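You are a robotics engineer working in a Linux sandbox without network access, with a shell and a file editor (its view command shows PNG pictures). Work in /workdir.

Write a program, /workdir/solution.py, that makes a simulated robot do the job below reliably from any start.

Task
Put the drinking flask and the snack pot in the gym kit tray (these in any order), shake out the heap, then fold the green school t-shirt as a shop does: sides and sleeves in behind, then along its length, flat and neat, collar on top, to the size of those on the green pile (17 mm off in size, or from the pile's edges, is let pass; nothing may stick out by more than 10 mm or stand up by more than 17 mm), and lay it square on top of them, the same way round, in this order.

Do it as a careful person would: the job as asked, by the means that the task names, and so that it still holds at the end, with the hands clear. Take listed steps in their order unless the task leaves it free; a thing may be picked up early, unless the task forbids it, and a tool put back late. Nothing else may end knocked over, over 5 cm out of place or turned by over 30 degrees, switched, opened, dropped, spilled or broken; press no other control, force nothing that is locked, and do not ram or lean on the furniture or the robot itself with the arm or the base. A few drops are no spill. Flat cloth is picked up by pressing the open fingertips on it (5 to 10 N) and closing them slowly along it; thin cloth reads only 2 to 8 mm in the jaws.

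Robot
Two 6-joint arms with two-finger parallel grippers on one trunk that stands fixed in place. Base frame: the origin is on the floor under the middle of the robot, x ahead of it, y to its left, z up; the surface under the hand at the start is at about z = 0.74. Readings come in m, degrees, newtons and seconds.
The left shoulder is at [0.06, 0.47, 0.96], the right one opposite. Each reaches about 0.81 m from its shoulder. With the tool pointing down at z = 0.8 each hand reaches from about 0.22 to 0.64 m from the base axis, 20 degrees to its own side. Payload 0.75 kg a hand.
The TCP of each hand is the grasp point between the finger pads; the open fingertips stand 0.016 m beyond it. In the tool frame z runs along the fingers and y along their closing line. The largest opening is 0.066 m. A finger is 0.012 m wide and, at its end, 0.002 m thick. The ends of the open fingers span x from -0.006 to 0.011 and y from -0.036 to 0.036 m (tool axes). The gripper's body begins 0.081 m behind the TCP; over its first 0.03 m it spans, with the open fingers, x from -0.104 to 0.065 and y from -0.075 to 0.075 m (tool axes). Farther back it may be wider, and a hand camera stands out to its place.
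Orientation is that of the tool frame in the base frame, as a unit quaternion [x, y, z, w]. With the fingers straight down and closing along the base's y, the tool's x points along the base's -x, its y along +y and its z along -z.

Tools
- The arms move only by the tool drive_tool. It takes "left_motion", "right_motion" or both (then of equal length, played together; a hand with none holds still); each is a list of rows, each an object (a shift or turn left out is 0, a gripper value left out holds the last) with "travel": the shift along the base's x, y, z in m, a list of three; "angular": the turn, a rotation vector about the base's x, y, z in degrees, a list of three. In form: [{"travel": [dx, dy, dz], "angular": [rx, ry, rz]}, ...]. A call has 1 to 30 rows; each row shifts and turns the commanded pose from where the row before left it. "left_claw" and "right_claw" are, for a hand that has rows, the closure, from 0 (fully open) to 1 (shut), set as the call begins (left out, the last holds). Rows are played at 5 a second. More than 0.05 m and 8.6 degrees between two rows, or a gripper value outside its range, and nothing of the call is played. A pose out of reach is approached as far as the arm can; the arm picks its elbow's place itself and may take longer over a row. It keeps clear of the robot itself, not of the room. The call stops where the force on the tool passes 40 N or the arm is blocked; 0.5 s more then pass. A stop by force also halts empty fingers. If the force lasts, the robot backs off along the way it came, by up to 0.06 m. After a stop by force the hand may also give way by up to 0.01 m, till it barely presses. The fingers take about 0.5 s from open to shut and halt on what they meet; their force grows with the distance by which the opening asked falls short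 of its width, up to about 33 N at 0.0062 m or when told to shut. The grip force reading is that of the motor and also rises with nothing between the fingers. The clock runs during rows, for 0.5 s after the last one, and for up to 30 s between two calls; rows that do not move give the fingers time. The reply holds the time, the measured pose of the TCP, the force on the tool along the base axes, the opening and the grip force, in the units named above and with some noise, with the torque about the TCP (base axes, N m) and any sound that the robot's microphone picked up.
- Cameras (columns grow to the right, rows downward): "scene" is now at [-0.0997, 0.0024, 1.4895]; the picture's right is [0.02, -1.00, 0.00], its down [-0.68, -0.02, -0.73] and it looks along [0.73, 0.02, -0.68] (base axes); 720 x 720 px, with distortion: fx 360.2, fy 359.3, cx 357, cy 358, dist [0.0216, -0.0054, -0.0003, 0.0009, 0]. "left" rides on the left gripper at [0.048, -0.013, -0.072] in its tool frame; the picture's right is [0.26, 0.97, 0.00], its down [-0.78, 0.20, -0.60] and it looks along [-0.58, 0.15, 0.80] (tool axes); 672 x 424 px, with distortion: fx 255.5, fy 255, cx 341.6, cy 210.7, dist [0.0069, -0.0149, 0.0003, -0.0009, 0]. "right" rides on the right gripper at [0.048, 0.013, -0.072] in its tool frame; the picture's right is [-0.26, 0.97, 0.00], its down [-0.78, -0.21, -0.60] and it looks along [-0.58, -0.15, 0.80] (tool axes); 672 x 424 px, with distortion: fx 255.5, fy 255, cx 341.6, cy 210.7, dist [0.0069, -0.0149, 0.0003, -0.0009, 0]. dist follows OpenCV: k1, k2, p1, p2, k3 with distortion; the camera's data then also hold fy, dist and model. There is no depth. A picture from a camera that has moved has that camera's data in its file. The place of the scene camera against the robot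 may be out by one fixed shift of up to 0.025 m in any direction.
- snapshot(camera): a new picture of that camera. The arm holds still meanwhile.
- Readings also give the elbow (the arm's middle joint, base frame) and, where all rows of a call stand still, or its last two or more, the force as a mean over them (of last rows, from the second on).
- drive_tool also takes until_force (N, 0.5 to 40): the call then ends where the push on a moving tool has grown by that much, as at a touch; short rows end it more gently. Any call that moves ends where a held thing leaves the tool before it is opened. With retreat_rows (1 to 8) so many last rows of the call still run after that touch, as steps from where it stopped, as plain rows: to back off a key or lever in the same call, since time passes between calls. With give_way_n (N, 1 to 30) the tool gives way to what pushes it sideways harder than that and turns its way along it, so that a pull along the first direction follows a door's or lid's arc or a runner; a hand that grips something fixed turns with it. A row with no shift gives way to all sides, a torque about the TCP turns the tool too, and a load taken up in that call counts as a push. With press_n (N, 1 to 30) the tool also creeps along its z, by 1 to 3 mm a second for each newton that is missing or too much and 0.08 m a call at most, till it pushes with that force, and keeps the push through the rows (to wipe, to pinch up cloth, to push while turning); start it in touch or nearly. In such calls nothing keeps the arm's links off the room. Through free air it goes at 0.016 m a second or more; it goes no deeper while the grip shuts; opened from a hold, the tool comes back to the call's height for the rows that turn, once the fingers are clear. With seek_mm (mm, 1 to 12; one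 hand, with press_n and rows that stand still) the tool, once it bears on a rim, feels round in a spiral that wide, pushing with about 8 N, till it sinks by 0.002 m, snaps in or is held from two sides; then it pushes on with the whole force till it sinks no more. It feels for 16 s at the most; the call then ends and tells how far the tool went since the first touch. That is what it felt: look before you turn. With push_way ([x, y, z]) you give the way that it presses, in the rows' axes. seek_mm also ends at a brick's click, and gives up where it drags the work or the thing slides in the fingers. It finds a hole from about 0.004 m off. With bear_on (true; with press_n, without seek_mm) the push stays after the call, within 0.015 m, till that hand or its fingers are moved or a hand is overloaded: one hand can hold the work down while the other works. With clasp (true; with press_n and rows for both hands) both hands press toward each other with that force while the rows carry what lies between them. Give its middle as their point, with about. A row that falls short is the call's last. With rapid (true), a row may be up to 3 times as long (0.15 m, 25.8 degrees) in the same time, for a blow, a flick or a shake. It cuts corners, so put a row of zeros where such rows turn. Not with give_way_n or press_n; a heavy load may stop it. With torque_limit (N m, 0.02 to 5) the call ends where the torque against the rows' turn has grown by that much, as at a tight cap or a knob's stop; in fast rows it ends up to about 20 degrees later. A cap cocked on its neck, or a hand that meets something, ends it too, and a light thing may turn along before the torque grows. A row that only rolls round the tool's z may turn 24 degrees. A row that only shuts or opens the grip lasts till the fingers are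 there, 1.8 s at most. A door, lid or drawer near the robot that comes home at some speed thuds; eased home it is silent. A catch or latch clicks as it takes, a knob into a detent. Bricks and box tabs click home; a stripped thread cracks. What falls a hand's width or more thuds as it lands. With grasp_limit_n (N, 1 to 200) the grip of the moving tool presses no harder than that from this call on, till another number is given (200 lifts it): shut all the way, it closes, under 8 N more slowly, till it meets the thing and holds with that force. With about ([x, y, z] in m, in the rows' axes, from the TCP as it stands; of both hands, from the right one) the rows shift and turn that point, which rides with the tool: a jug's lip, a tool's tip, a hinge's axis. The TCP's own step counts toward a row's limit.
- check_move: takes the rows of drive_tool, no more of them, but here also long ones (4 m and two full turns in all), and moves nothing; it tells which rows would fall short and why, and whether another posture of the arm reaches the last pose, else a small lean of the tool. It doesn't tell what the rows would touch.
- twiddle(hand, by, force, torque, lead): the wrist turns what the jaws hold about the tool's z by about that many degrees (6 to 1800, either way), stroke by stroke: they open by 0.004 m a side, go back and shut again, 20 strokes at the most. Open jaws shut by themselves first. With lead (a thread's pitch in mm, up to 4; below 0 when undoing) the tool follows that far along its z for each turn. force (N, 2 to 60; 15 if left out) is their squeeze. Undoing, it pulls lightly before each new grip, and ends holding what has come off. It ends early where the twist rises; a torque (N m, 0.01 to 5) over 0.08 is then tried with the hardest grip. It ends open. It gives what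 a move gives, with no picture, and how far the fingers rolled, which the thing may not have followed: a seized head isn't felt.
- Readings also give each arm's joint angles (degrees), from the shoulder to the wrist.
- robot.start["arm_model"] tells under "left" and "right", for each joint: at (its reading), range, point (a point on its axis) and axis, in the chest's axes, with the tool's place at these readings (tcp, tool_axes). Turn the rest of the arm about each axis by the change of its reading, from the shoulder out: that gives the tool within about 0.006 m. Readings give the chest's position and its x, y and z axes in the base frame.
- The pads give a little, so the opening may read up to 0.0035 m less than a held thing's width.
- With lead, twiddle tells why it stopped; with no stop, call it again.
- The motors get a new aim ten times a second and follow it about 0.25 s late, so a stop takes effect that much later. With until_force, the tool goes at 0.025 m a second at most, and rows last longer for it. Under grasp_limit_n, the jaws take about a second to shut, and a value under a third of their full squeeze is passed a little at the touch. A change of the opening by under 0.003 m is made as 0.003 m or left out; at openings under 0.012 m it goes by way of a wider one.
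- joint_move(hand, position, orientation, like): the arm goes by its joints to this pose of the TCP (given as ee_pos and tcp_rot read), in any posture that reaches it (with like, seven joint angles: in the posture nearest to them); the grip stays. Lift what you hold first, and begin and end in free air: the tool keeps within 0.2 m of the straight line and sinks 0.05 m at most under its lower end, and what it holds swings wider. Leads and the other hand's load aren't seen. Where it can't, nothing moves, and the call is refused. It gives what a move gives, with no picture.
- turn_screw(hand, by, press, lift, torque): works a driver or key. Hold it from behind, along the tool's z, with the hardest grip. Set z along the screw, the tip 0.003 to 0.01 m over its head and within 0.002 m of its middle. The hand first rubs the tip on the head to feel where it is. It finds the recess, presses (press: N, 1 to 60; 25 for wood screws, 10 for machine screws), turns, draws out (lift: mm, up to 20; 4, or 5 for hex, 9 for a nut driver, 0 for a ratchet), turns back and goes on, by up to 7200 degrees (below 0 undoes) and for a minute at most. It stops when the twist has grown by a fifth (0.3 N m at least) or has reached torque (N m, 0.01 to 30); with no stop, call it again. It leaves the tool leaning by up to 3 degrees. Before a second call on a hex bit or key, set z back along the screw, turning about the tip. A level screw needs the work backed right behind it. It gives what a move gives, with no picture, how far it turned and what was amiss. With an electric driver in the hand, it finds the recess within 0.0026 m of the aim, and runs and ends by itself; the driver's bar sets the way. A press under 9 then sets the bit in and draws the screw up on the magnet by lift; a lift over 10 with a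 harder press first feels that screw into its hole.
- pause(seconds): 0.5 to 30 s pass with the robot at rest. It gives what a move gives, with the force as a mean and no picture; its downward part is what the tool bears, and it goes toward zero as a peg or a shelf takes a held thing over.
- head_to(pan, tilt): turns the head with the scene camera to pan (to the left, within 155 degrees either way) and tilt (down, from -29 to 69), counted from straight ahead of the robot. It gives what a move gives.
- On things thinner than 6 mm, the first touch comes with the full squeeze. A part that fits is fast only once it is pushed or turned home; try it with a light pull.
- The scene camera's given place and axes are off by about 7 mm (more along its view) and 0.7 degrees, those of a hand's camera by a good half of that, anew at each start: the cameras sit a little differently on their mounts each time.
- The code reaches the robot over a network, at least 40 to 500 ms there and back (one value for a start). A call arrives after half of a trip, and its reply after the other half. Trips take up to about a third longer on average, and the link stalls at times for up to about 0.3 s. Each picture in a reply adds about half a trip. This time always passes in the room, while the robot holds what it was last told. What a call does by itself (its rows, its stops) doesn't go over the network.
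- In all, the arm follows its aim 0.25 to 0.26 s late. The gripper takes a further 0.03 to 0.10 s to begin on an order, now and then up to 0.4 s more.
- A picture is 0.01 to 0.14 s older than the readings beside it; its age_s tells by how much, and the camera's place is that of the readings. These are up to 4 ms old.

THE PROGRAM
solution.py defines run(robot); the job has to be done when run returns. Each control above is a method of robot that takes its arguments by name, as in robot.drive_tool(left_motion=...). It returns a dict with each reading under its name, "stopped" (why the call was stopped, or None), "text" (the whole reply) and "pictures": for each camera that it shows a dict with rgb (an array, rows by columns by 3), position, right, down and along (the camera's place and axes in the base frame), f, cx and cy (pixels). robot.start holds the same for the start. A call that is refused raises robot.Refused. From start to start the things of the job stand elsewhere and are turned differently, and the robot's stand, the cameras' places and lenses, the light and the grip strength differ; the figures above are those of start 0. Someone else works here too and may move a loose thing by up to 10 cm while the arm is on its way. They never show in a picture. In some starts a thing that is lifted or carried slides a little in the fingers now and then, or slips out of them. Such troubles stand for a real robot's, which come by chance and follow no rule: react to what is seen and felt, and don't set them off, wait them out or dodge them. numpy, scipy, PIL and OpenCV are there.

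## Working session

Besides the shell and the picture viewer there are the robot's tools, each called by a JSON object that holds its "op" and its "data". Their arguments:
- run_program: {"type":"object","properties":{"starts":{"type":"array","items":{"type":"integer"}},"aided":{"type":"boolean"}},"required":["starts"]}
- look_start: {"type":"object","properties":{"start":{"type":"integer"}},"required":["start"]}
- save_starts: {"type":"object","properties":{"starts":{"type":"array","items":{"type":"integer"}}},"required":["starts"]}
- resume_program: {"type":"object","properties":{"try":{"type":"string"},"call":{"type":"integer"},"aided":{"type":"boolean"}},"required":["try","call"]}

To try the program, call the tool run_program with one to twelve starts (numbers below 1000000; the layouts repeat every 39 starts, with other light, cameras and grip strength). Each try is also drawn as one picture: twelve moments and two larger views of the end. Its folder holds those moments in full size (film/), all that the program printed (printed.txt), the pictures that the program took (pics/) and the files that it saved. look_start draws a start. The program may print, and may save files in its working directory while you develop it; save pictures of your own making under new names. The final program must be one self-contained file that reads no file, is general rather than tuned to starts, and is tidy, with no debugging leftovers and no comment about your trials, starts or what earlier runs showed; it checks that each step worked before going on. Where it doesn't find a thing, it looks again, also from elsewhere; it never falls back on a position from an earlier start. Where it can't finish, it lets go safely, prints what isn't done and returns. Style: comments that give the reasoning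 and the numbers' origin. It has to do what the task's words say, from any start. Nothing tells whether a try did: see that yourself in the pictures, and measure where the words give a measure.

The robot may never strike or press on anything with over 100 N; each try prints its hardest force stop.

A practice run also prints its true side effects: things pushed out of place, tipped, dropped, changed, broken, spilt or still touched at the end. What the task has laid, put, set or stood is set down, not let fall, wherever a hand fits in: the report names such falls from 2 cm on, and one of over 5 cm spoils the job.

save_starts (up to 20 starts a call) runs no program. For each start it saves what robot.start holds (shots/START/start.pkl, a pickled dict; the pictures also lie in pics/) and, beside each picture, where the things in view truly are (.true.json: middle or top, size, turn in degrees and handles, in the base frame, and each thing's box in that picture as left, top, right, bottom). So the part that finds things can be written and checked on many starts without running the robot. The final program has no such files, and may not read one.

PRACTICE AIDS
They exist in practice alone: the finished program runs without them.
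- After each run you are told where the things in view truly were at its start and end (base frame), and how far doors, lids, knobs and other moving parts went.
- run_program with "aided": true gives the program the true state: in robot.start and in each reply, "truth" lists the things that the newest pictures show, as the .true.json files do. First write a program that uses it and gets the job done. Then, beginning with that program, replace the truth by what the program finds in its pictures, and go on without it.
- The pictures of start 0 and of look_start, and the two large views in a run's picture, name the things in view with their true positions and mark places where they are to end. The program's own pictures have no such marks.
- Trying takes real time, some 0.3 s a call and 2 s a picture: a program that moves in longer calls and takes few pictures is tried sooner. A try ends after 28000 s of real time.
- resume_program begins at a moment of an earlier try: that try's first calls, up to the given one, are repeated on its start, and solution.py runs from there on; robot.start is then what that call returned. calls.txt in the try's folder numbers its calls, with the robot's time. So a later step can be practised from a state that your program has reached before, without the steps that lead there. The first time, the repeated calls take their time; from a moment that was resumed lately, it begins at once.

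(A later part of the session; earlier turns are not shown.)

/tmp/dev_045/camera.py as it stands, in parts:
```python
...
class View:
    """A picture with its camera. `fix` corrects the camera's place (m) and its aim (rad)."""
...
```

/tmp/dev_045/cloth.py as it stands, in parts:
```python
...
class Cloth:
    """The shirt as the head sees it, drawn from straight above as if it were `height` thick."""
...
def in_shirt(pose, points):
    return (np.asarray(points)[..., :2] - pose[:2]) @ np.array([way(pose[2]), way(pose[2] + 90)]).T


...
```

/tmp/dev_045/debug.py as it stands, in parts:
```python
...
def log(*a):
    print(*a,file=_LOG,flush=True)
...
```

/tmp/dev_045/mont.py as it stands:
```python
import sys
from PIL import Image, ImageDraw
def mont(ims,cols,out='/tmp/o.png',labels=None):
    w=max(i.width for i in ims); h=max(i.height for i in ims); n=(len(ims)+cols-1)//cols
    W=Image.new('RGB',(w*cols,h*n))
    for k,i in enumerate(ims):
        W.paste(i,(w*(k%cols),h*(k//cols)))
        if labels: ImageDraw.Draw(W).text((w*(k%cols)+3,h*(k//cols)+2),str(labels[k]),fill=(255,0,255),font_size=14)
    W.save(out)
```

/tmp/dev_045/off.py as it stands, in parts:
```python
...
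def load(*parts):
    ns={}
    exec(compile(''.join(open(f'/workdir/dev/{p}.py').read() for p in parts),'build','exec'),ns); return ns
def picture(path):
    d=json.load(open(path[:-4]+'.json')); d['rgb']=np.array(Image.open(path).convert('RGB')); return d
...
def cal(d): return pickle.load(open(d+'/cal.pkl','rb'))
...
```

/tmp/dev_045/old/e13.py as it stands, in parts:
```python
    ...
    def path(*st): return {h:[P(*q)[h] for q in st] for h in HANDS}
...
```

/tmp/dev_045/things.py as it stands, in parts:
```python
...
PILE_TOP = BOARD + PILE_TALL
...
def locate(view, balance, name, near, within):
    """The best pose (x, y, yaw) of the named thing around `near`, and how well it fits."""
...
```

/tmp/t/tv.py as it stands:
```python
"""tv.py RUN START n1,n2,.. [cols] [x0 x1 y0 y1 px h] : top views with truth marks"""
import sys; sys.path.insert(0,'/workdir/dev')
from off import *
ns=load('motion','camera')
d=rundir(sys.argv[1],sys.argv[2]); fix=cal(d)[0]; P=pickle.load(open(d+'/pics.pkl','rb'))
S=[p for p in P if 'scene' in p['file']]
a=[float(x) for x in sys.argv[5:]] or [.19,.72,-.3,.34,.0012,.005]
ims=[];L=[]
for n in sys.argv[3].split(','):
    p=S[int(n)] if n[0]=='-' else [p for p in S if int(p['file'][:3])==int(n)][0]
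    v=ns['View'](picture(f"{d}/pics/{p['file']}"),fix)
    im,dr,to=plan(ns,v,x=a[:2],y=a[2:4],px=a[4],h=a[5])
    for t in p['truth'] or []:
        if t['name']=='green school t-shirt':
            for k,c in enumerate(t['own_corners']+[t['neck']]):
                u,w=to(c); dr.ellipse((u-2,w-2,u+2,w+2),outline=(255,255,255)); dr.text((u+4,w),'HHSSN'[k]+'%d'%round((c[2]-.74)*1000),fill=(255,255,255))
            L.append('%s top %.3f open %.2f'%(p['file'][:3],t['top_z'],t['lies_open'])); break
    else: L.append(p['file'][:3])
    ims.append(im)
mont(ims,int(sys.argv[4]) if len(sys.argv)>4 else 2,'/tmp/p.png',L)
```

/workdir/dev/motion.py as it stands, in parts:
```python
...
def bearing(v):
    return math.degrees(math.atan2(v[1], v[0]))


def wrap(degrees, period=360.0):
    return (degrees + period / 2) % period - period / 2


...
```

View /tmp/p1.png

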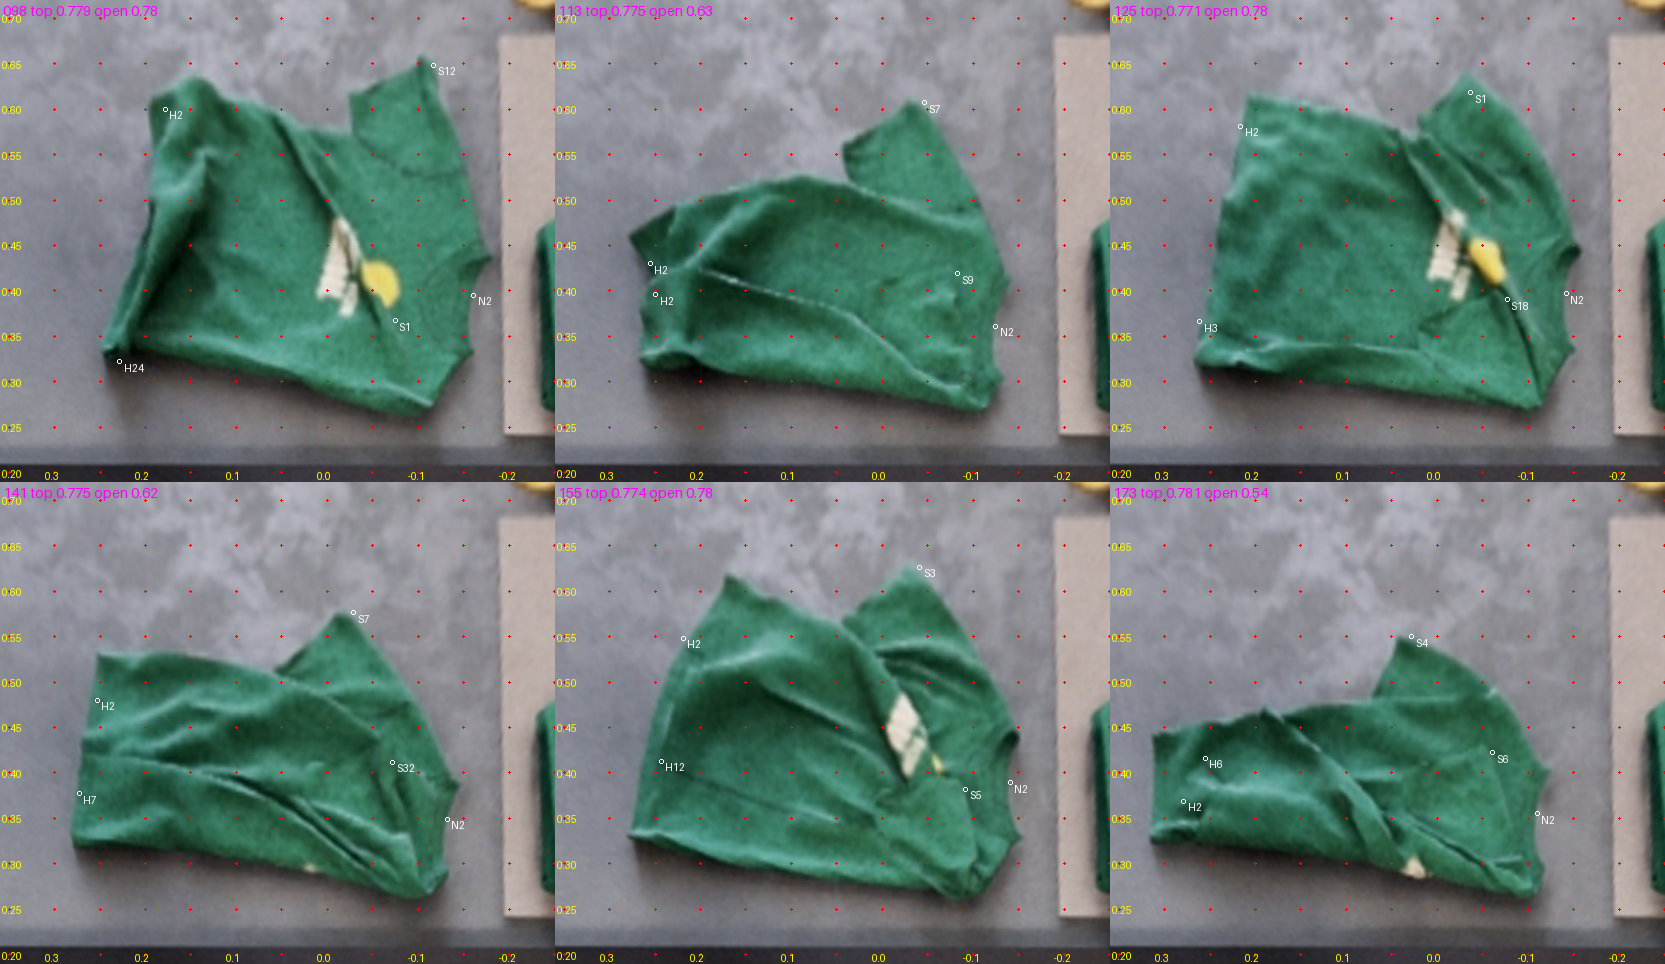

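View /tmp/p2.png

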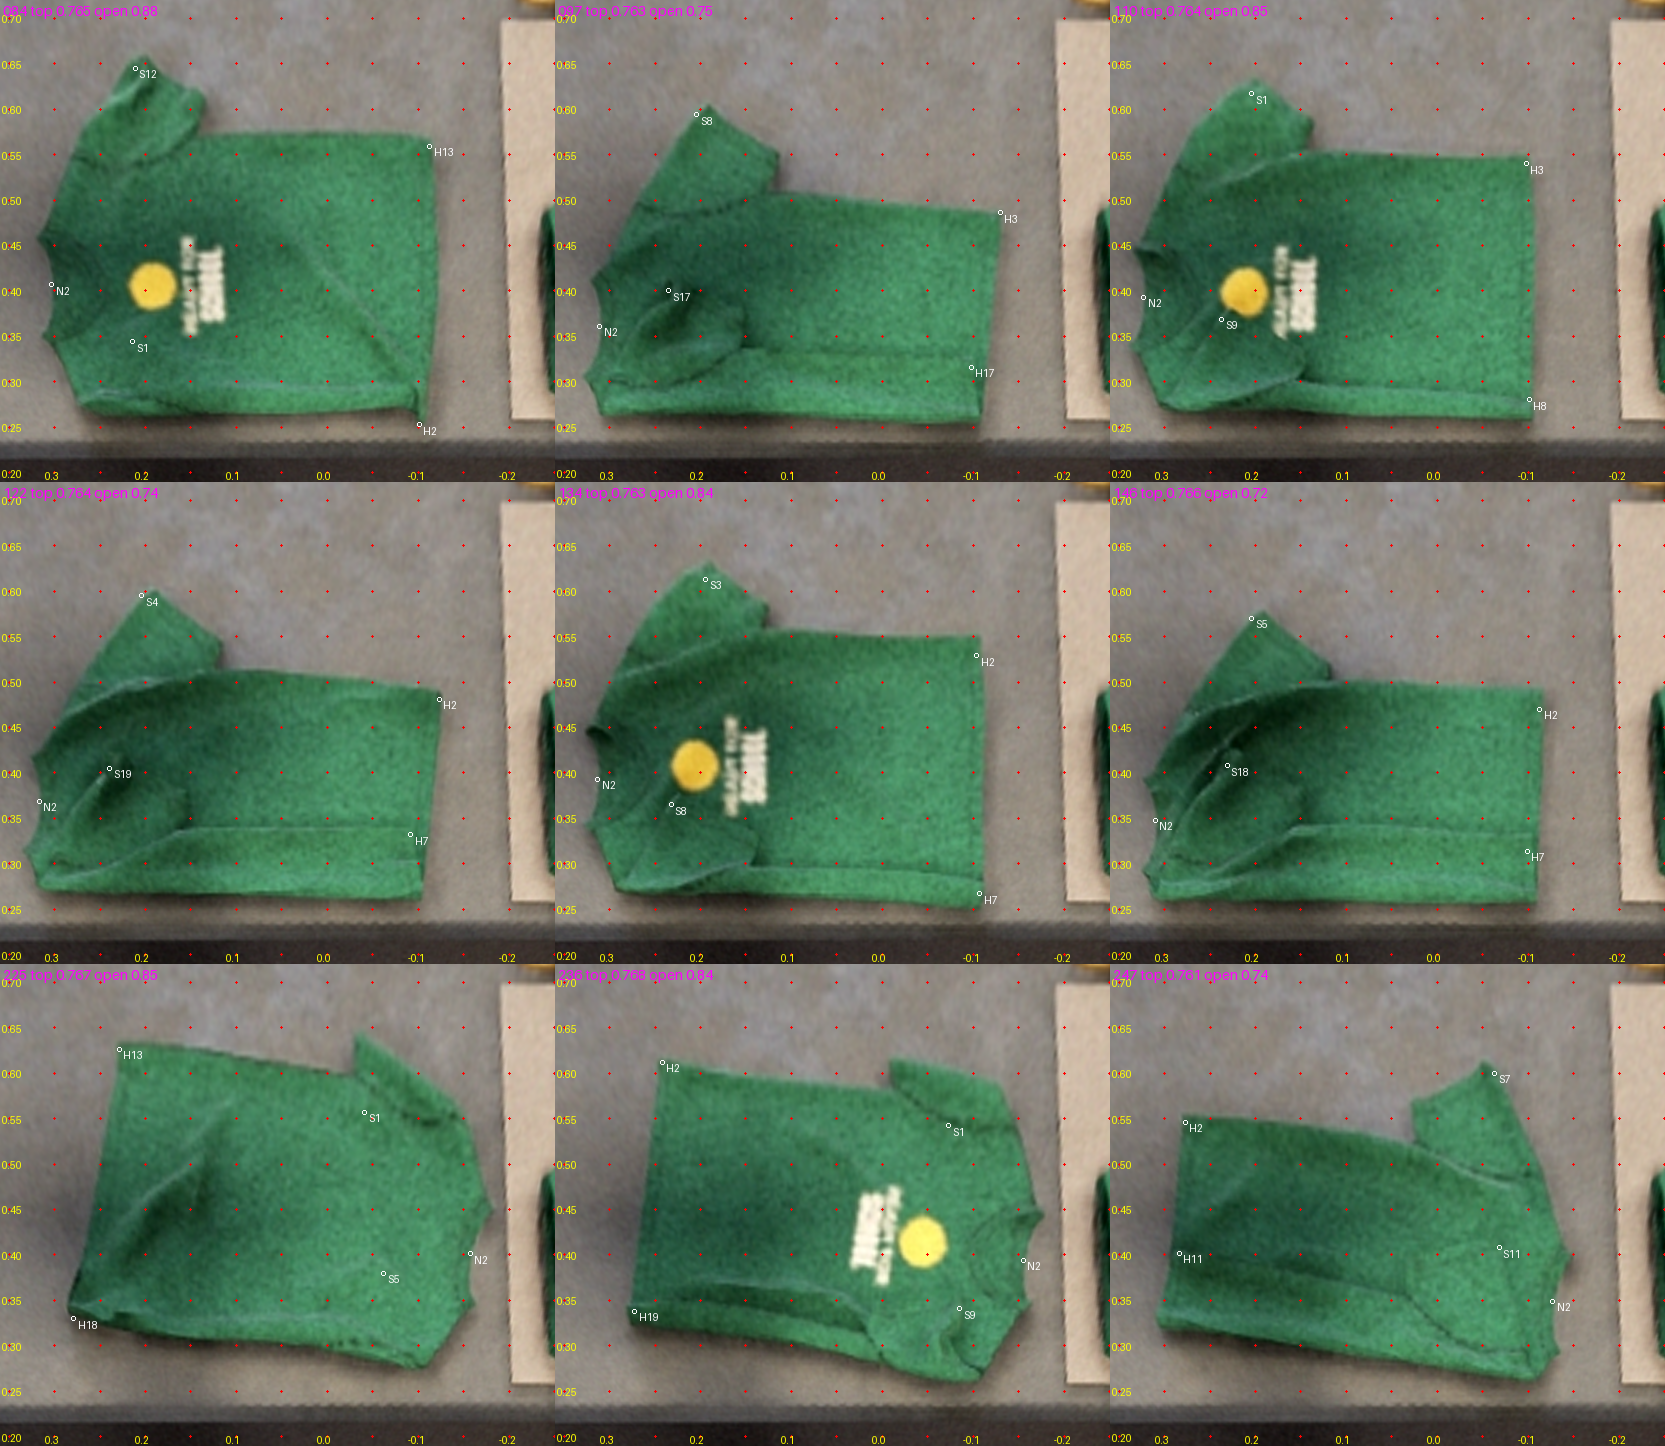

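```bash
cd /workdir; grep -B1 -E '^(FLAT|STRIP)' runs/046_start58/log.txt | grep pic | awk '{print substr($2,1,3)}' | tr '\n' ',' | sed 's/,$//' > /tmp/l; cat /tmp/l; python3 /tmp/t/tv.py 046 58 $(cat /tmp/l) 3 .17 .72 -.25 .36 .0011 .005; cp /tmp/p.png /tmp/p1.png; python3 /tmp/t/tv.py 046 17 102,173,188,199 2 .19 .72 -.25 .36 .0011 .005; cp /tmp/p.png /tmp/p2.png; grep -E 'slide_strip|press  ' runs/046_start58/log.txt | tail -22 | cut -c1-170
```

```text
082,095,107,119,131,141,148,154,160[ 807|153.5] press        R [ 0.488 -0.087  0.736] e=[-4 -5 -8] l=1 F=[-10  -9   8] w=39.7 L [0.481 0.293 0.742] e=[-2  2 -5] l=2 F=[-8  3 13] w=39.1
[ 922|176.2] press        R [ 0.433 -0.077  0.735] e=[ -1  -6 -12] l=1 F=[-7 -9  8] w=40.3 L [0.473 0.254 0.742] e=[-5  2 -5] l=2 F=[-7  4  9] w=40.0
[1065|199.2] press        R [ 0.43  -0.101  0.737] e=[-1 -4 -8] l=1 F=[-8 -8 11] w=40.0 L [0.482 0.257 0.742] e=[-5  3 -5] l=2 F=[-7  4 10] w=39.7
[1262|222.3] press        R [ 0.457 -0.11   0.737] e=[-1 -3 -8] l=1 F=[-4 -4 10] w=40.0 L [0.571 0.188 0.742] e=[-4  1 -6] l=2 F=[-10   6   9] w=39.4
[1372|236.1] slide_strip  L [0.365 0.199 0.786] e=[-3  2  6] l=9 F=[ 2 -1  5] w=0.0 R [ 0.351 -0.035  0.781] e=[-1 -2  1] l=10 F=[1 1 3] w=0.0
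[1377|237.7] slide_strip  L [0.365 0.199 0.75 ] e=[-6  5  1] l=9 F=[-5  2  4] w=0.0 R [ 0.35  -0.034  0.754] e=[-2 -4  0] l=10 F=[ 0 -2  4] w=0.0
[1394|239.3] press        L [0.366 0.198 0.746] e=[-5  4 -2] l=9 F=[-5  4  7] w=0.0 R [ 0.35  -0.034  0.746] e=[-2 -3 -7] l=10 F=[1 1 4] w=0.0
[1450|244.3] slide_strip  L [ 0.312 -0.007  0.746] e=[1 6 2] l=11 F=[-6 11  8] w=0.0 R [0.539 0.008 0.733] e=[  0  -6 -11] l=25 F=[-12 -12   8] w=0.0
[1468|247.5] slide_strip  L [0.436 0.243 0.882] e=[-4  3 -8] l=14 F=[ 9 -5 -3] w=40.0 R [ 0.438 -0.242  0.872] e=[ -2  -2 -18] l=14 F=[10  5 -2] w=40.0
[1475|251.0] slide_strip  L [0.318 0.025 0.779] e=[-2  4 -1] l=11 F=[ 1 -2  4] w=0.0 R [ 0.539 -0.042  0.762] e=[ -4  -5 -18] l=15 F=[-14 -12   3] w=0.0
[1479|252.3] slide_strip  L [0.318 0.026 0.75 ] e=[-5  9 -5] l=10 F=[-5  8  5] w=0.0 R [ 0.542 -0.036  0.754] e=[ -4  -5 -17] l=17 F=[-12 -12   4] w=0.0
[1496|253.9] press        L [0.319 0.023 0.746] e=[-4  7 -8] l=11 F=[-4  8  9] w=0.0 R [ 0.543 -0.036  0.744] e=[ -4  -5 -28] l=17 F=[-9 -9  4] w=0.0
[1519|255.9] slide_strip  L [0.308 0.004 0.746] e=[-2  6  2] l=11 F=[-5 10  7] w=0.0 R [ 0.54  -0.002  0.734] e=[ 0 -4 -7] l=23 F=[-12 -11   9] w=0.0
[1534|259.2] slide_strip  L [0.438 0.243 0.883] e=[-2  3 -7] l=14 F=[10 -6 -3] w=40.0 R [ 0.438 -0.242  0.872] e=[ -2  -2 -18] l=14 F=[ 9  6 -2] w=40.0
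[1540|262.6] slide_strip  L [0.309 0.018 0.785] e=[-4  4  5] l=11 F=[ 1 -1  3] w=0.0 R [ 0.535 -0.024  0.763] e=[ -5  -4 -17] l=18 F=[-12 -10   2] w=0.0
[1545|264.1] slide_strip  L [0.31  0.018 0.748] e=[-7  7 -1] l=10 F=[-6  8  4] w=0.0 R [ 0.542 -0.018  0.755] e=[ -3  -2 -16] l=20 F=[4 4 1] w=0.0
[1559|265.7] press        L [0.311 0.015 0.746] e=[-5  5 -3] l=10 F=[-6  8  9] w=0.0 R [ 0.543 -0.017  0.749] e=[ -2  -2 -23] l=21 F=[2 2 4] w=0.0
[1578|267.7] slide_strip  L [0.308 0.004 0.746] e=[-2  5  2] l=11 F=[-6 10  8] w=0.0 R [ 0.539 -0.002  0.734] e=[ -1  -3 -12] l=22 F=[-12 -11   8] w=0.0
[1596|270.9] slide_strip  L [0.438 0.242 0.882] e=[-2  2 -8] l=14 F=[10 -4 -3] w=40.0 R [ 0.439 -0.239  0.867] e=[ -1   1 -23] l=14 F=[10  5 -3] w=40.0
[1618|277.6] press        L [0.594 0.047 0.746] e=[-3  1 -9] l=28 F=[ 1 -1  5] w=49.9 R [ 0.573 -0.098  0.737] e=[ -4  -4 -24] l=14 F=[-17 -12  12] w=49.9
[1699|286.8] press        R [ 0.57  -0.094  0.737] e=[-4 -2 -9] l=14 F=[-17 -12  11] w=54.9
[1785|296.1] press        R [ 0.567 -0.09   0.737] e=[ -4   2 -10] l=14 F=[-15 -10  12] w=59.8
```

View /tmp/p1.png

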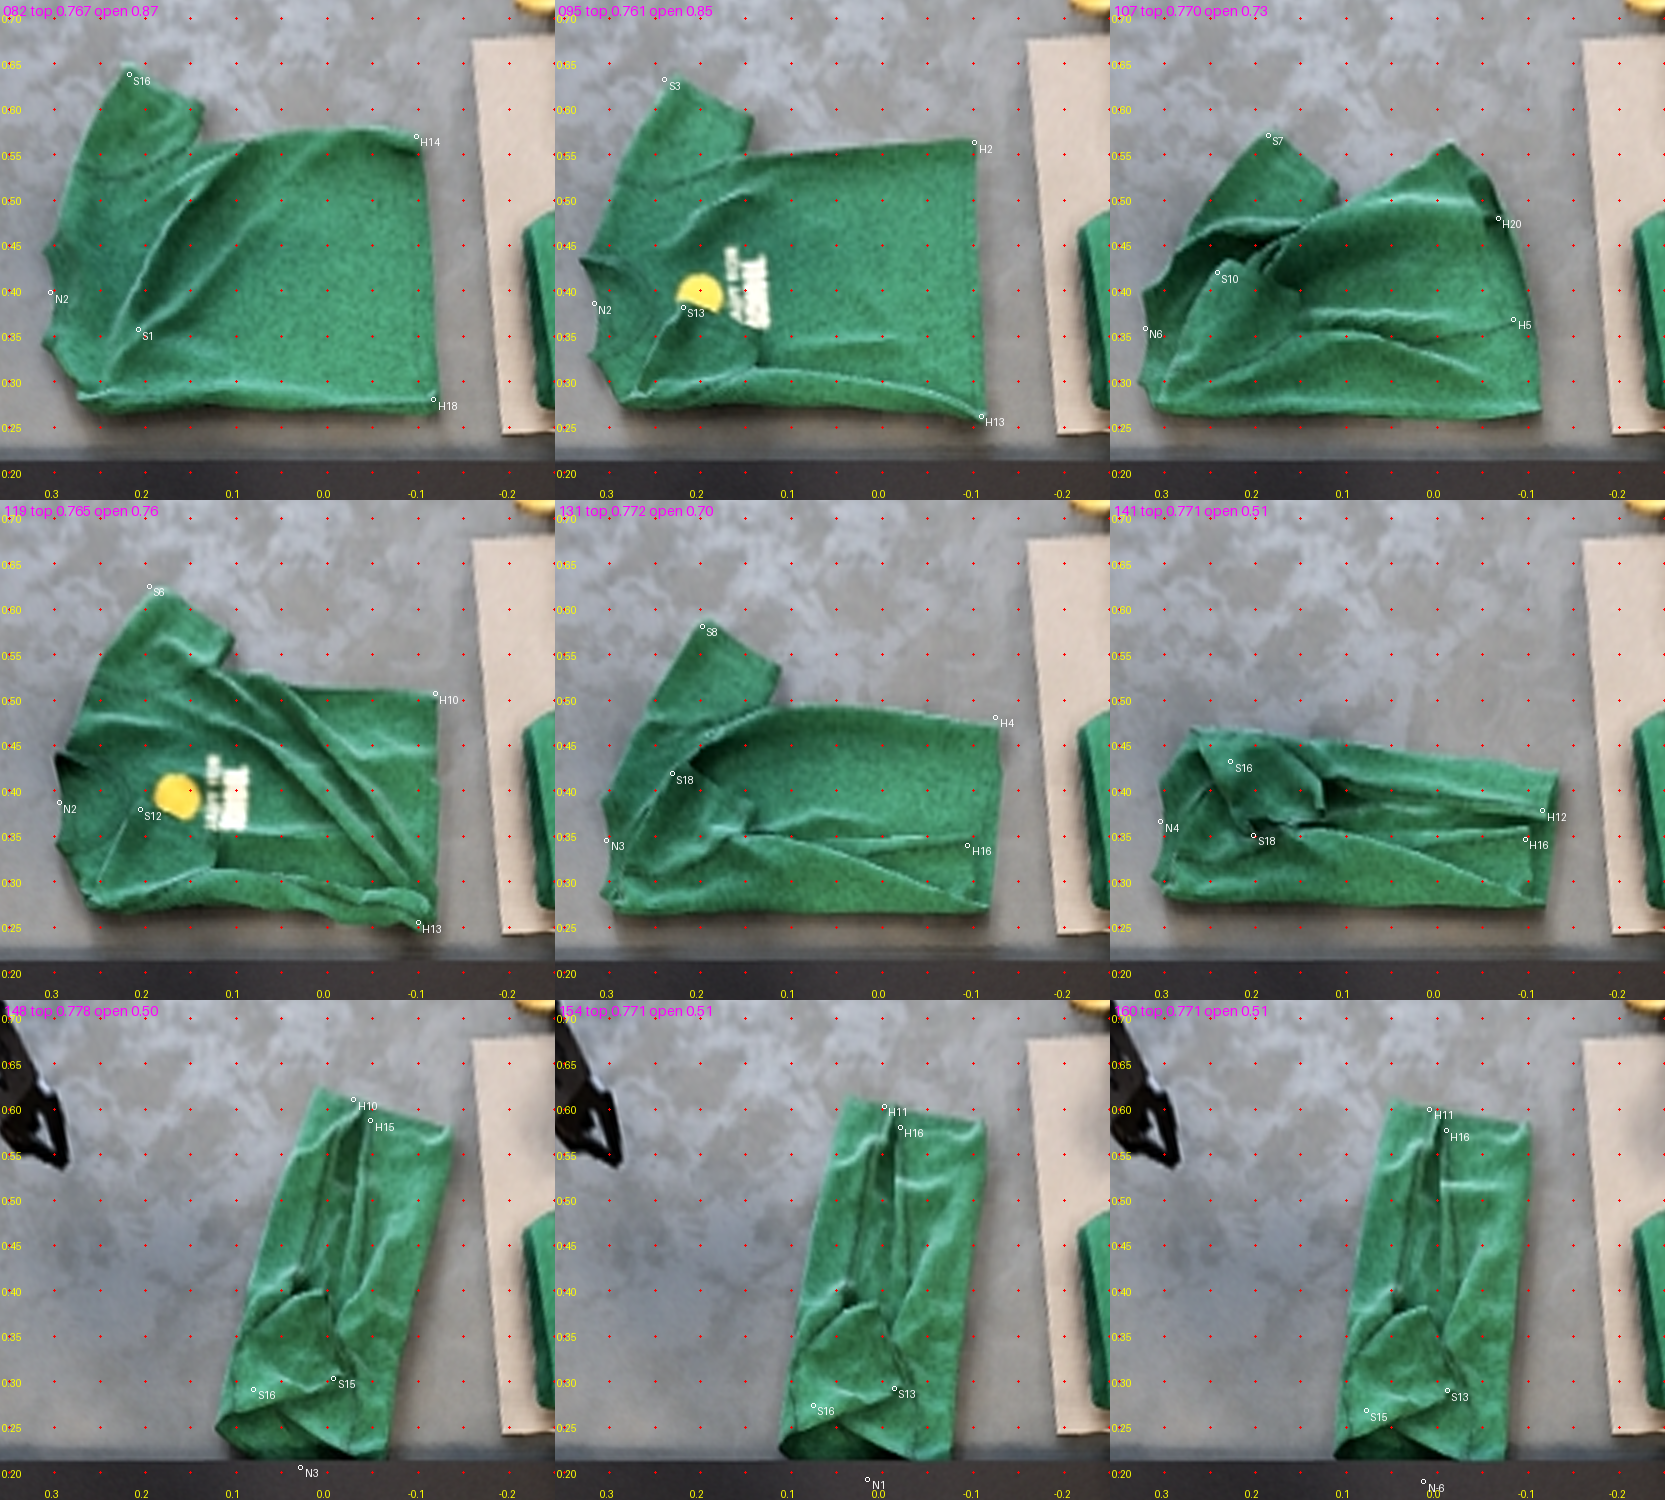

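View /tmp/p2.png

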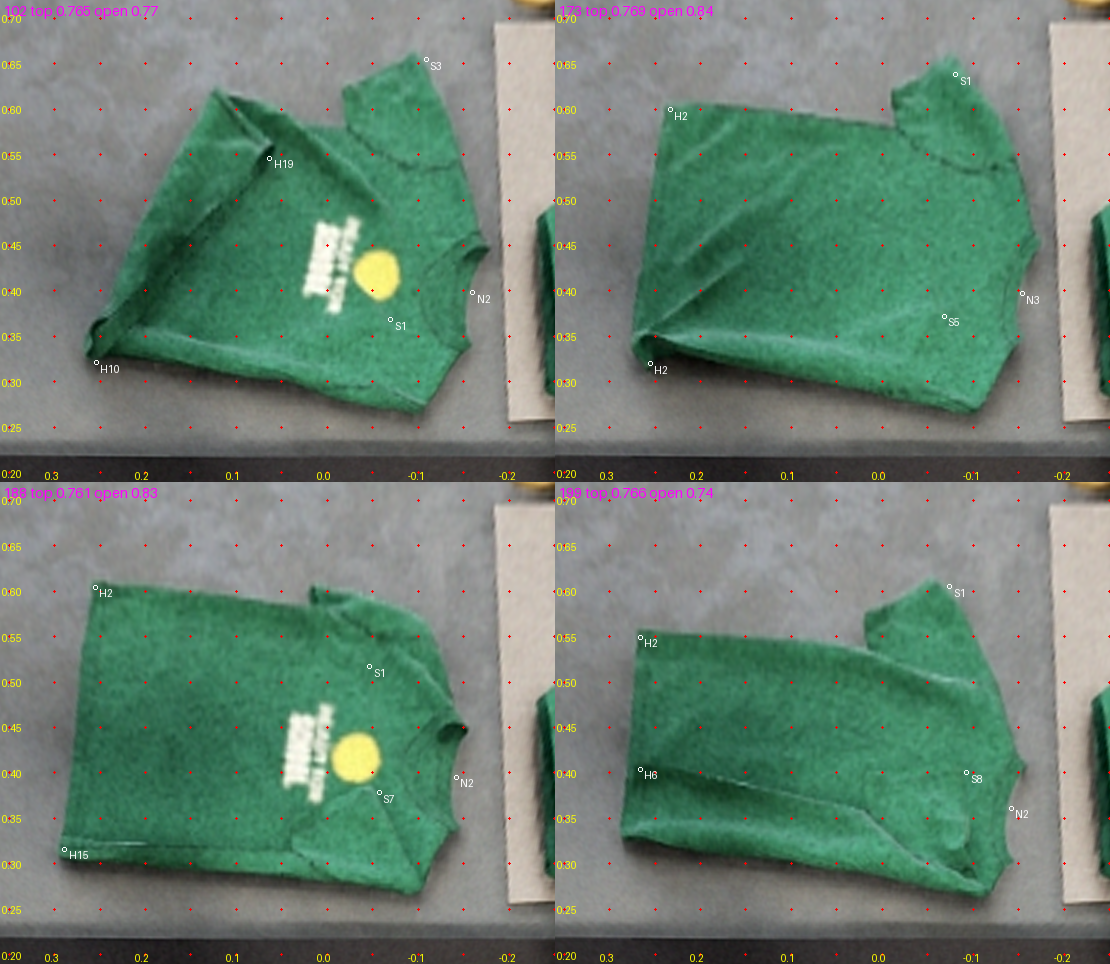

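```bash
cd /workdir; cat dev/off.py; cat > /tmp/t/prt.py <<'EOF'
import sys,re,glob,os; sys.path.insert(0,'/workdir/dev')
from off import *
ns=load('motion','camera','things','bench','stow','cloth')
globals().update({k:ns[k] for k in ns if not k.startswith('__')})
rows=[]
for d in sorted(glob.glob('/workdir/runs/04[1-6]_start*'))+sorted(glob.glob('/workdir/runs/03[0-7]_start*')):
    if not os.path.exists(d+'/cal.pkl') or not os.path.exists(d+'/pics.pkl'): continue
    c=pickle.load(open(d+'/cal.pkl','rb')); P=pickle.load(open(d+'/pics.pkl','rb'))
    L=open(d+'/log.txt').read()
    if 'resume' in L[:20]: continue
    files=re.findall(r'pic (\d+_scene.png)[^\n]*\n  locate pile',L)
    for f in files[:1]+files[2:3]:
        p=[p for p in P if p['file']==f][0]
        T=[q for q in p['truth'] or [] if q['name']=='folded green t-shirt' and q['centre'][2]>0.77]
        if not T: continue
        true=np.r_[T[0]['centre'][:2],T[0]['yaw']+90]
        v=View(picture(f"{d}/pics/{f}"),c[0])
        pose,q=locate(v,c[2],'pile',true,0.1)
        top=Cloth(v,c[2],pose,PILE_TOP,on_pile=True)
        pr=top.print
        m=pr.mean(0); loc=in_shirt(pose,pr)
        letters=pr[loc[:,0]<loc[:,0].mean()+0.008]; sun=pr[loc[:,0]>=loc[:,0].mean()+0.008]
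        w,V=np.linalg.eigh(np.cov(letters.T)); a=wrap(bearing(V[:,0]),180)
        b=bearing(sun.mean(0)-letters.mean(0))
        r=[*(in_shirt(true,pose)*1000),pose[2]-true[2],*(in_shirt(true,m)*1000),a-true[2],b-true[2],len(pr),len(sun)]
        rows.append(r); print(d[-12:],f[:3],'q%.2f'%q,np.round(r,1))
rows=np.array(rows); print(np.round(np.median(rows,0),1)); print(np.round(rows.std(0),1))
EOF
python3 /tmp/t/prt.py; python3 - <<'EOF'
import pickle
P=pickle.load(open('/workdir/runs/049_start46/pics.pkl','rb'))
for p in P:
    for t in p['truth']:
        if t['name']=='green school t-shirt': print(p['file'],t['centre'],t['corners'])
EOF
```

```text
"""Offline helpers: load the build's namespace and a run's pictures."""
import sys,os,json,pickle,glob
import numpy as np, cv2
from PIL import Image, ImageDraw
sys.path.insert(0,'/workdir/dev')
from mont import mont
def load(*parts):
    ns={}
    exec(compile(''.join(open(f'/workdir/dev/{p}.py').read() for p in parts),'build','exec'),ns); return ns
def picture(path):
    d=json.load(open(path[:-4]+'.json')); d['rgb']=np.array(Image.open(path).convert('RGB')); return d
def rundir(run,start): return glob.glob(f'/workdir/runs/{int(run):03d}_start{start}')[0]
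def cal(d): return pickle.load(open(d+'/cal.pkl','rb'))
def plan(ns,view,x=(0.19,0.80),y=(-0.45,0.5),h=0.005,px=0.001,grid=0.05):
    """top view, x up, y left"""
    xs=np.arange(x[1],x[0],-px); ys=np.arange(y[1],y[0],-px)
    X,Y=np.meshgrid(xs,ys,indexing='ij')
    pix=view.pixel(np.stack([X,Y,np.full_like(X,.74+h)],-1)).astype(np.float32)
    im=Image.fromarray(cv2.remap(view.rgb,pix[...,0],pix[...,1],cv2.INTER_CUBIC)); d=ImageDraw.Draw(im)
    to=lambda p:((y[1]-p[1])/px,(x[1]-p[0])/px)
    if grid:
        for gx in np.arange(np.ceil(x[0]/grid)*grid,x[1],grid):
            for gy in np.arange(np.ceil(y[0]/grid)*grid,y[1],grid):
                u,v=to((gx,gy)); d.ellipse((u-1,v-1,u+1,v+1),fill=(255,0,0))
            d.text((2,to((gx,0))[1]-5),'%.2f'%gx,fill=(255,255,0))
        for gy in np.arange(np.ceil(y[0]/grid/2)*grid*2,y[1],grid*2): d.text((to((0,gy))[0]-10,im.height-12),'%.1f'%gy,fill=(255,255,0))
    return im,d,to
/041_start46 140 q0.62 [-7.600e+00  1.080e+01 -0.000e+00 -5.170e+01  1.180e+01 -2.000e-01
  2.000e-01  1.447e+03  5.500e+02]
/041_start46 162 q0.64 [-5.100e+00  7.800e+00 -1.900e+00 -5.120e+01  1.160e+01 -4.000e-01
 -2.000e-01  1.464e+03  5.550e+02]
/042_start46 140 q0.62 [-7.600e+00  1.080e+01 -0.000e+00 -5.170e+01  1.180e+01 -1.000e-01
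  2.000e-01  1.448e+03  5.500e+02]
/043_start46 140 q0.62 [-7.600e+00  1.080e+01 -1.000e-01 -5.170e+01  1.180e+01 -1.000e-01
  2.000e-01  1.446e+03  5.500e+02]
/043_start46 159 q0.65 [-5.300e+00  8.100e+00 -1.300e+00 -5.110e+01  1.180e+01 -9.000e-01
 -2.000e-01  1.465e+03  5.560e+02]
/044_start43 044 q0.60 [-4.500e+00  4.500e+00 -1.000e+00 -5.150e+01  5.600e+00 -2.000e-01
  1.000e+00  1.546e+03  5.760e+02]
/044_start43 139 q0.59 [-5.900e+00  2.500e+00  6.000e-01 -5.180e+01  5.900e+00 -0.000e+00
  5.000e-01  1.536e+03  5.730e+02]
/045_start12 044 q0.58 [-8.600e+00  4.500e+00 -5.000e-01 -5.240e+01  5.400e+00 -1.200e+00
 -1.000e-01  1.538e+03  5.800e+02]
/045_start12 139 q0.55 [-8.200e+00 -5.000e-01 -3.000e-01 -5.230e+01  4.400e+00 -2.000e-01
  9.000e-01  1.544e+03  5.830e+02]
/045_start17 044 q0.64 [-7.500e+00  1.120e+01 -3.000e-01 -5.180e+01  1.230e+01  2.000e-01
  1.100e+00  1.455e+03  5.540e+02]
/045_start40 045 q0.62 [-8.400e+00  1.050e+01 -1.000e+00 -5.330e+01  1.120e+01 -8.000e-01
  5.000e-01  1.432e+03  5.470e+02]
/045_start42 043 q0.62 [-1.050e+01  6.200e+00 -3.000e-01 -5.480e+01  7.200e+00  6.000e-01
  1.000e+00  1.514e+03  5.720e+02]
/045_start58 044 q0.57 [-8.500e+00  2.200e+00  6.000e-01 -5.410e+01  2.700e+00 -0.000e+00
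  1.500e+00  1.485e+03  5.580e+02]
/046_start10 044 q0.58 [-3.300e+00  1.800e+00 -2.500e+00 -4.760e+01  1.000e-01 -5.000e-01
  8.000e-01  1.522e+03  5.810e+02]
/046_start10 294 q0.57 [-3.400e+00  1.700e+00 -2.400e+00 -4.760e+01  2.000e-01 -4.000e-01
  7.000e-01  1.521e+03  5.810e+02]
/046_start17 044 q0.62 [-7.000e+00  8.900e+00  5.000e-01 -5.090e+01  1.030e+01  7.000e-01
  1.300e+00  1.468e+03  5.620e+02]
/046_start17 224 q0.62 [-6.800e+00  8.800e+00  3.000e-01 -5.100e+01  1.040e+01  7.000e-01
  1.100e+00  1.468e+03  5.610e+02]
s/046_start2 044 q0.61 [-3.100e+00  7.600e+00 -5.000e-01 -4.700e+01  8.100e+00 -1.000e-01
  7.000e-01  1.355e+03  5.300e+02]
s/046_start2 138 q0.56 [-1.30e+00  2.20e+00 -0.00e+00 -4.67e+01  7.30e+00 -6.00e-01  3.00e-01
  1.39e+03  5.40e+02]
/046_start37 046 q0.61 [-4.900e+00  7.100e+00 -1.000e+00 -5.120e+01  8.500e+00 -2.000e-01
  7.000e-01  1.404e+03  5.350e+02]
/046_start37 153 q0.64 [-4.900e+00  5.100e+00  0.000e+00 -5.060e+01  8.600e+00 -4.000e-01
 -1.000e-01  1.423e+03  5.370e+02]
/046_start40 046 q0.62 [-8.100e+00  1.100e+01 -1.100e+00 -5.300e+01  1.180e+01 -1.400e+00
  4.000e-01  1.432e+03  5.460e+02]
/046_start40 140 q0.60 [-4.300e+00  6.100e+00 -2.100e+00 -5.160e+01  1.060e+01 -1.000e+00
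  4.000e-01  1.433e+03  5.470e+02]
/046_start42 044 q0.62 [-1.060e+01  7.200e+00 -1.000e-01 -5.510e+01  8.200e+00 -2.000e-01
  8.000e-01  1.507e+03  5.700e+02]
/046_start58 044 q0.60 [-8.40e+00  1.30e+00  3.00e-01 -5.37e+01  1.70e+00  2.00e-01  1.70e+00
  1.49e+03  5.62e+02]
s/046_start6 044 q0.60 [-3.400e+00  1.200e+00 -6.000e-01 -4.780e+01  8.000e-01 -2.000e-01
  1.400e+00  1.468e+03  5.530e+02]
s/046_start6 142 q0.67 [-2.300e+00 -1.300e+00  1.300e+00 -4.840e+01  0.000e+00 -3.000e-01
  1.200e+00  1.484e+03  5.610e+02]
[-6.800e+00  6.200e+00 -3.000e-01 -5.160e+01  8.200e+00 -2.000e-01
  7.000e-01  1.468e+03  5.560e+02]
[ 2.4  3.8  0.9  2.3  4.1  0.5  0.5 47.9 14.7]
129_scene.png [0.403, 0.001, 0.747] [[0.221, 0.096, 0.743], [0.215, -0.088, 0.749], [0.616, -0.096, 0.744], [0.624, 0.087, 0.742]]
136_scene.png [0.433, 0.014, 0.747] [[0.238, -0.057, 0.749], [0.64, -0.102, 0.744], [0.651, 0.096, 0.742], [0.261, 0.122, 0.743]]
145_scene.png [0.577, 0.002, 0.754] [[0.48, -0.098, 0.748], [0.684, -0.091, 0.75], [0.693, 0.084, 0.757], [0.482, 0.098, 0.753]]
151_scene.png [0.577, 0.002, 0.754] [[0.48, -0.098, 0.748], [0.684, -0.091, 0.75], [0.693, 0.084, 0.757], [0.482, 0.098, 0.753]]
152_scene.png [0.577, 0.002, 0.754] [[0.48, -0.098, 0.748], [0.684, -0.091, 0.75], [0.693, 0.084, 0.757], [0.482, 0.098, 0.753]]
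157_scene.png [0.561, 0.004, 0.752] [[0.46, -0.069, 0.751], [0.668, -0.085, 0.757], [0.671, 0.086, 0.767], [0.507, 0.105, 0.743]]
159_scene.png [0.493, -0.169, 0.786] [[0.388, -0.152, 0.845], [0.486, -0.28, 0.838], [0.624, -0.156, 0.752], [0.508, -0.035, 0.756]]
161_scene.png [0.458, -0.193, 0.79] [[0.355, -0.143, 0.83], [0.401, -0.297, 0.824], [0.586, -0.228, 0.757], [0.52, -0.072, 0.769]]
163_scene.png [0.407, -0.213, 0.8] [[0.319, -0.141, 0.828], [0.321, -0.298, 0.819], [0.519, -0.284, 0.784], [0.499, -0.113, 0.792]]
165_scene.png [0.355, -0.214, 0.8] [[0.275, -0.125, 0.809], [0.259, -0.292, 0.807], [0.462, -0.3, 0.799], [0.457, -0.123, 0.813]]
169_left.png [0.355, -0.213, 0.799] [[0.263, -0.117, 0.794], [0.258, -0.309, 0.8], [0.442, -0.319, 0.791], [0.458, -0.121, 0.811]]
170_scene.png [0.355, -0.213, 0.799] [[0.263, -0.117, 0.794], [0.258, -0.309, 0.8], [0.442, -0.319, 0.791], [0.458, -0.121, 0.811]]
172_right.png [0.355, -0.213, 0.799] [[0.263, -0.117, 0.794], [0.258, -0.309, 0.8], [0.442, -0.319, 0.791], [0.458, -0.121, 0.811]]
```

```bash
cd /workdir; python3 /tmp/t/tv.py 049 46 161,163,165,170 4 .19 .62 -.40 -.02 .0009 .073; cp /tmp/p.png /tmp/p1.png;  python3 /tmp/t/tv.py 049 46 152,157 2 .40 .75 -.17 .17 .0007 .025
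```

```text
(no output)
```

View /tmp/p1.png

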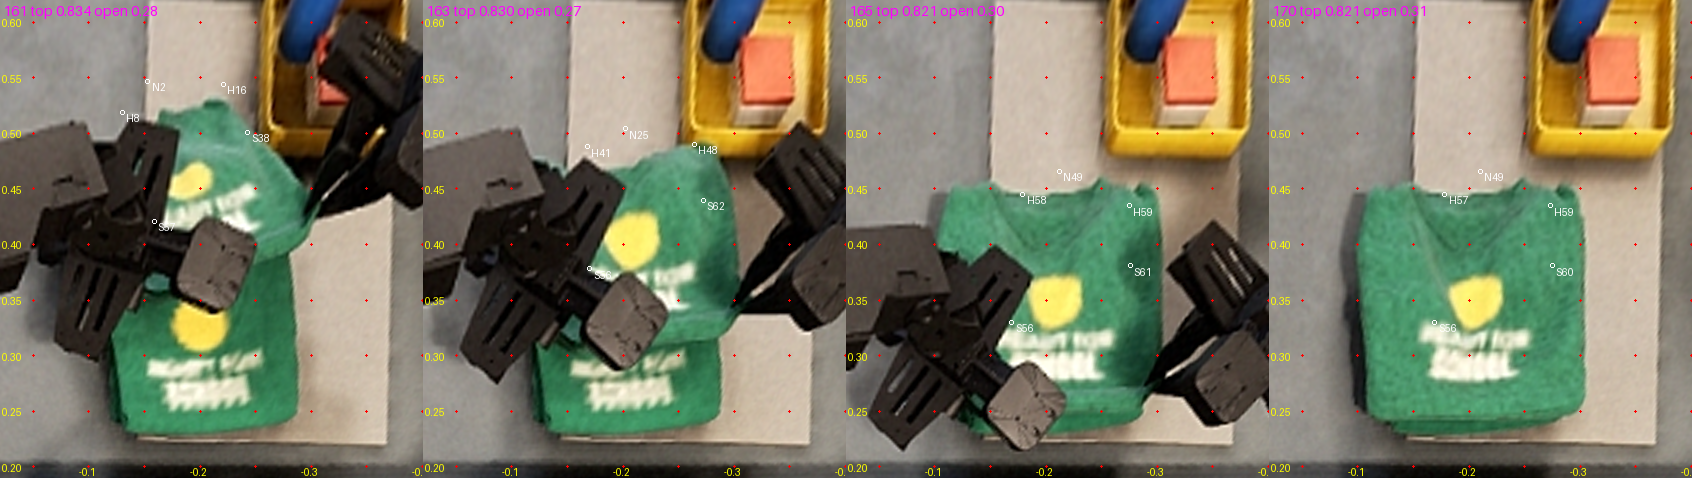

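View /tmp/p.png

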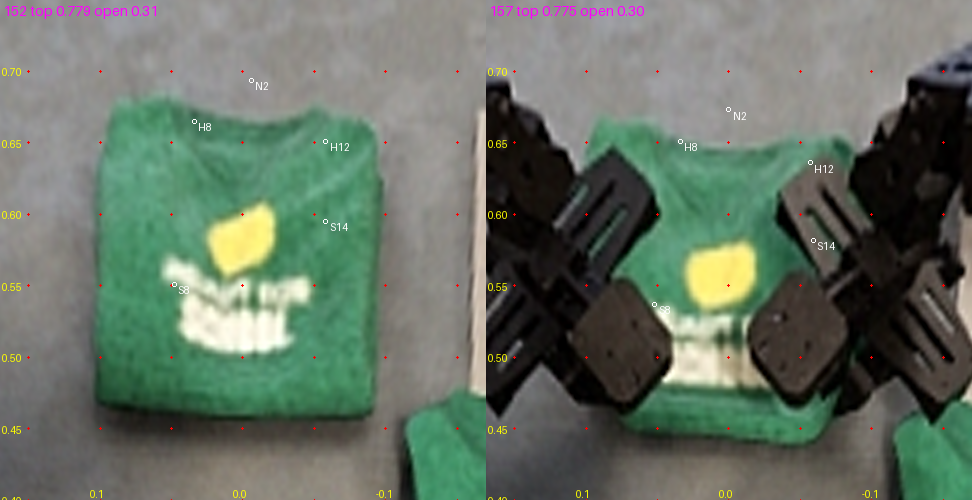

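```bash
cd /workdir; cp -r dev /tmp/dev_049; cat /tmp/t/ed.py; cat /tmp/t/dry6.py; sed -n 1,200p /tmp/t/dry2.py; cat dev/fake.py
```

```text
def sub(f,a,b,n=1):
    f='/workdir/dev/'+f; s=open(f).read(); assert s.count(a)>=1,(f,a); open(f,'w').write(s.replace(a,b) if n==0 else s.replace(a,b,n))
def between(f,a,b,new):
    f='/workdir/dev/'+f; s=open(f).read(); i=s.index(a); j=s.index(b,i) if b else len(s); open(f,'w').write(s[:i]+new+s[j:])
exec(open('/tmp/t/dry2.py').read().split("if __name__")[0])
def t(pile):
    b=fresh(pile)
    S_.see_shirt=lambda bench,h=0: synth(rect((0.66,0,180),0.41,0.19))
    slide_along(b,np.array([0.622,0,179]),0.42,(0.035,0)); fold_shoulders(b)
    S_.see_shirt=lambda bench,h=0: synth(rect((0.47,0,0),0.23,0.195))
    drag_onto(b)
attempt('x',lambda:t((0.37,-0.215,3)))
exec(open('/tmp/t/dry.py').read())
import itertools, time, traceback
S_=solution
def fresh(pile=(0.38,-0.31,0)):
    F=fake.Fake(); b=Bench(F); b.calibrate(); b.park(); b.pile=np.array(pile,float); return b
def rect(pose,L,W): return on_shirt(np.array(pose,float),[(0,W/2),(L,W/2),(L,-W/2),(0,-W/2)])
def attempt(name,f):
    t=time.time()
    try: r=f(); print('ok ',name,r if r is not None else '','%.0fs'%(time.time()-t))
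    except Trouble as e: print('TRB',name,e, [x.name for x in traceback.extract_tb(e.__traceback__)][1:6])
    except Exception as e: print('ERR',name); traceback.print_exc()
def endgame(pile,packet=(0.50,0.0,180)):
    b=fresh(pile); state={'p':np.array(pile,float)}
    S_.see_shirt=lambda bench,h=0: synth(rect(packet,0.232,0.195))
    pp=S_._pp if hasattr(S_,'_pp') else S_.push_pile; S_._pp=pp
    def push(bench,aside): pp(bench,aside); state['p']=state['p']+np.r_[way(state['p'][2]+90)*aside,0]
    S_.push_pile=push
    b.find=lambda *a,**k: state['p'].copy()
    S_.locate=lambda *a:(state['p'].copy(),0.8)
    S_.see_hanging=lambda bench,drops,sh,v=None:np.array([0.6 if drops[0]<0.1 else 0])
    S_.see_pile=lambda bench:(None,state['p'][:2].copy())
    c0=b.reply['clock']
    draw_pile_near(b); d=b.pile_drawn; lay_on_pile(b); push_pile_back(b)
    return 'drawn %.3f left %.3f  t=%.0f'%(d,b.pile_drawn,b.reply['clock']-c0)
if __name__=='__main__':
    for x,y,yaw in [(0.38,-0.31,0),(0.392,-0.332,6),(0.392,-0.332,-5),(0.367,-0.295,6),(0.367,-0.332,-5),(0.367,-0.295,-5),(0.392,-0.295,6),(0.40,-0.40,0),(0.45,-0.3,0),(0.33,-0.25,10)]:
        attempt((x,y,yaw),lambda:endgame((x,y,yaw)))
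    for pk in [(0.47,0.03,172),(0.47,-0.03,188),(0.53,0.03,188),(0.53,-0.03,172)]:
        attempt(pk,lambda:endgame((0.38,-0.31,0),pk))
"""kinematic stand-in, to catch refusals and reach errors before spending simulator time"""
import numpy as np, pickle
from scipy.spatial.transform import Rotation as Ro
class Fake:
    class Refused(Exception): pass
    def __init__(s,start=0,pic=None):
        s.start=pickle.load(open(f'/workdir/shots/{start}/start.pkl','rb')); s.r=dict(s.start); s.pic=pic; s.n=0
    def _r(s): s.r=dict(s.r); s.r['text']=''; s.n+=1; return s.r
    def head_to(s,**k): return s._r()
    def pause(s,**k): return s._r()
    def snapshot(s,camera): return dict(pictures={camera:s.pic or s.start['pictures'][camera]})
    def drive_tool(s,**k):
        f=3 if k.get('rapid') else 1; s.r=dict(s.r)
        for h in ('left','right'):
            if h+'_motion' not in k: continue
            m=k[h+'_motion']; assert 1<=len(m)<=30
            p=np.array(s.r[h+'_ee_pos']); R=Ro.from_quat(s.r[h+'_tcp_rot'])
            for row in m:
                assert np.linalg.norm(row['travel'])<=0.05*f and np.linalg.norm(row['angular'])<=8.6*f,row
                p=p+row['travel']; R=Ro.from_rotvec(row['angular'],degrees=True)*R
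            s.r[h+'_ee_pos']=list(p); s.r[h+'_tcp_rot']=list(R.as_quat())
            if h+'_claw' in k: s.r[h+'_width']=max(0.066*(1-k[h+'_claw']),0.003)
        s.r['clock']+=len(m)*0.2+0.8
        return s._r()
```

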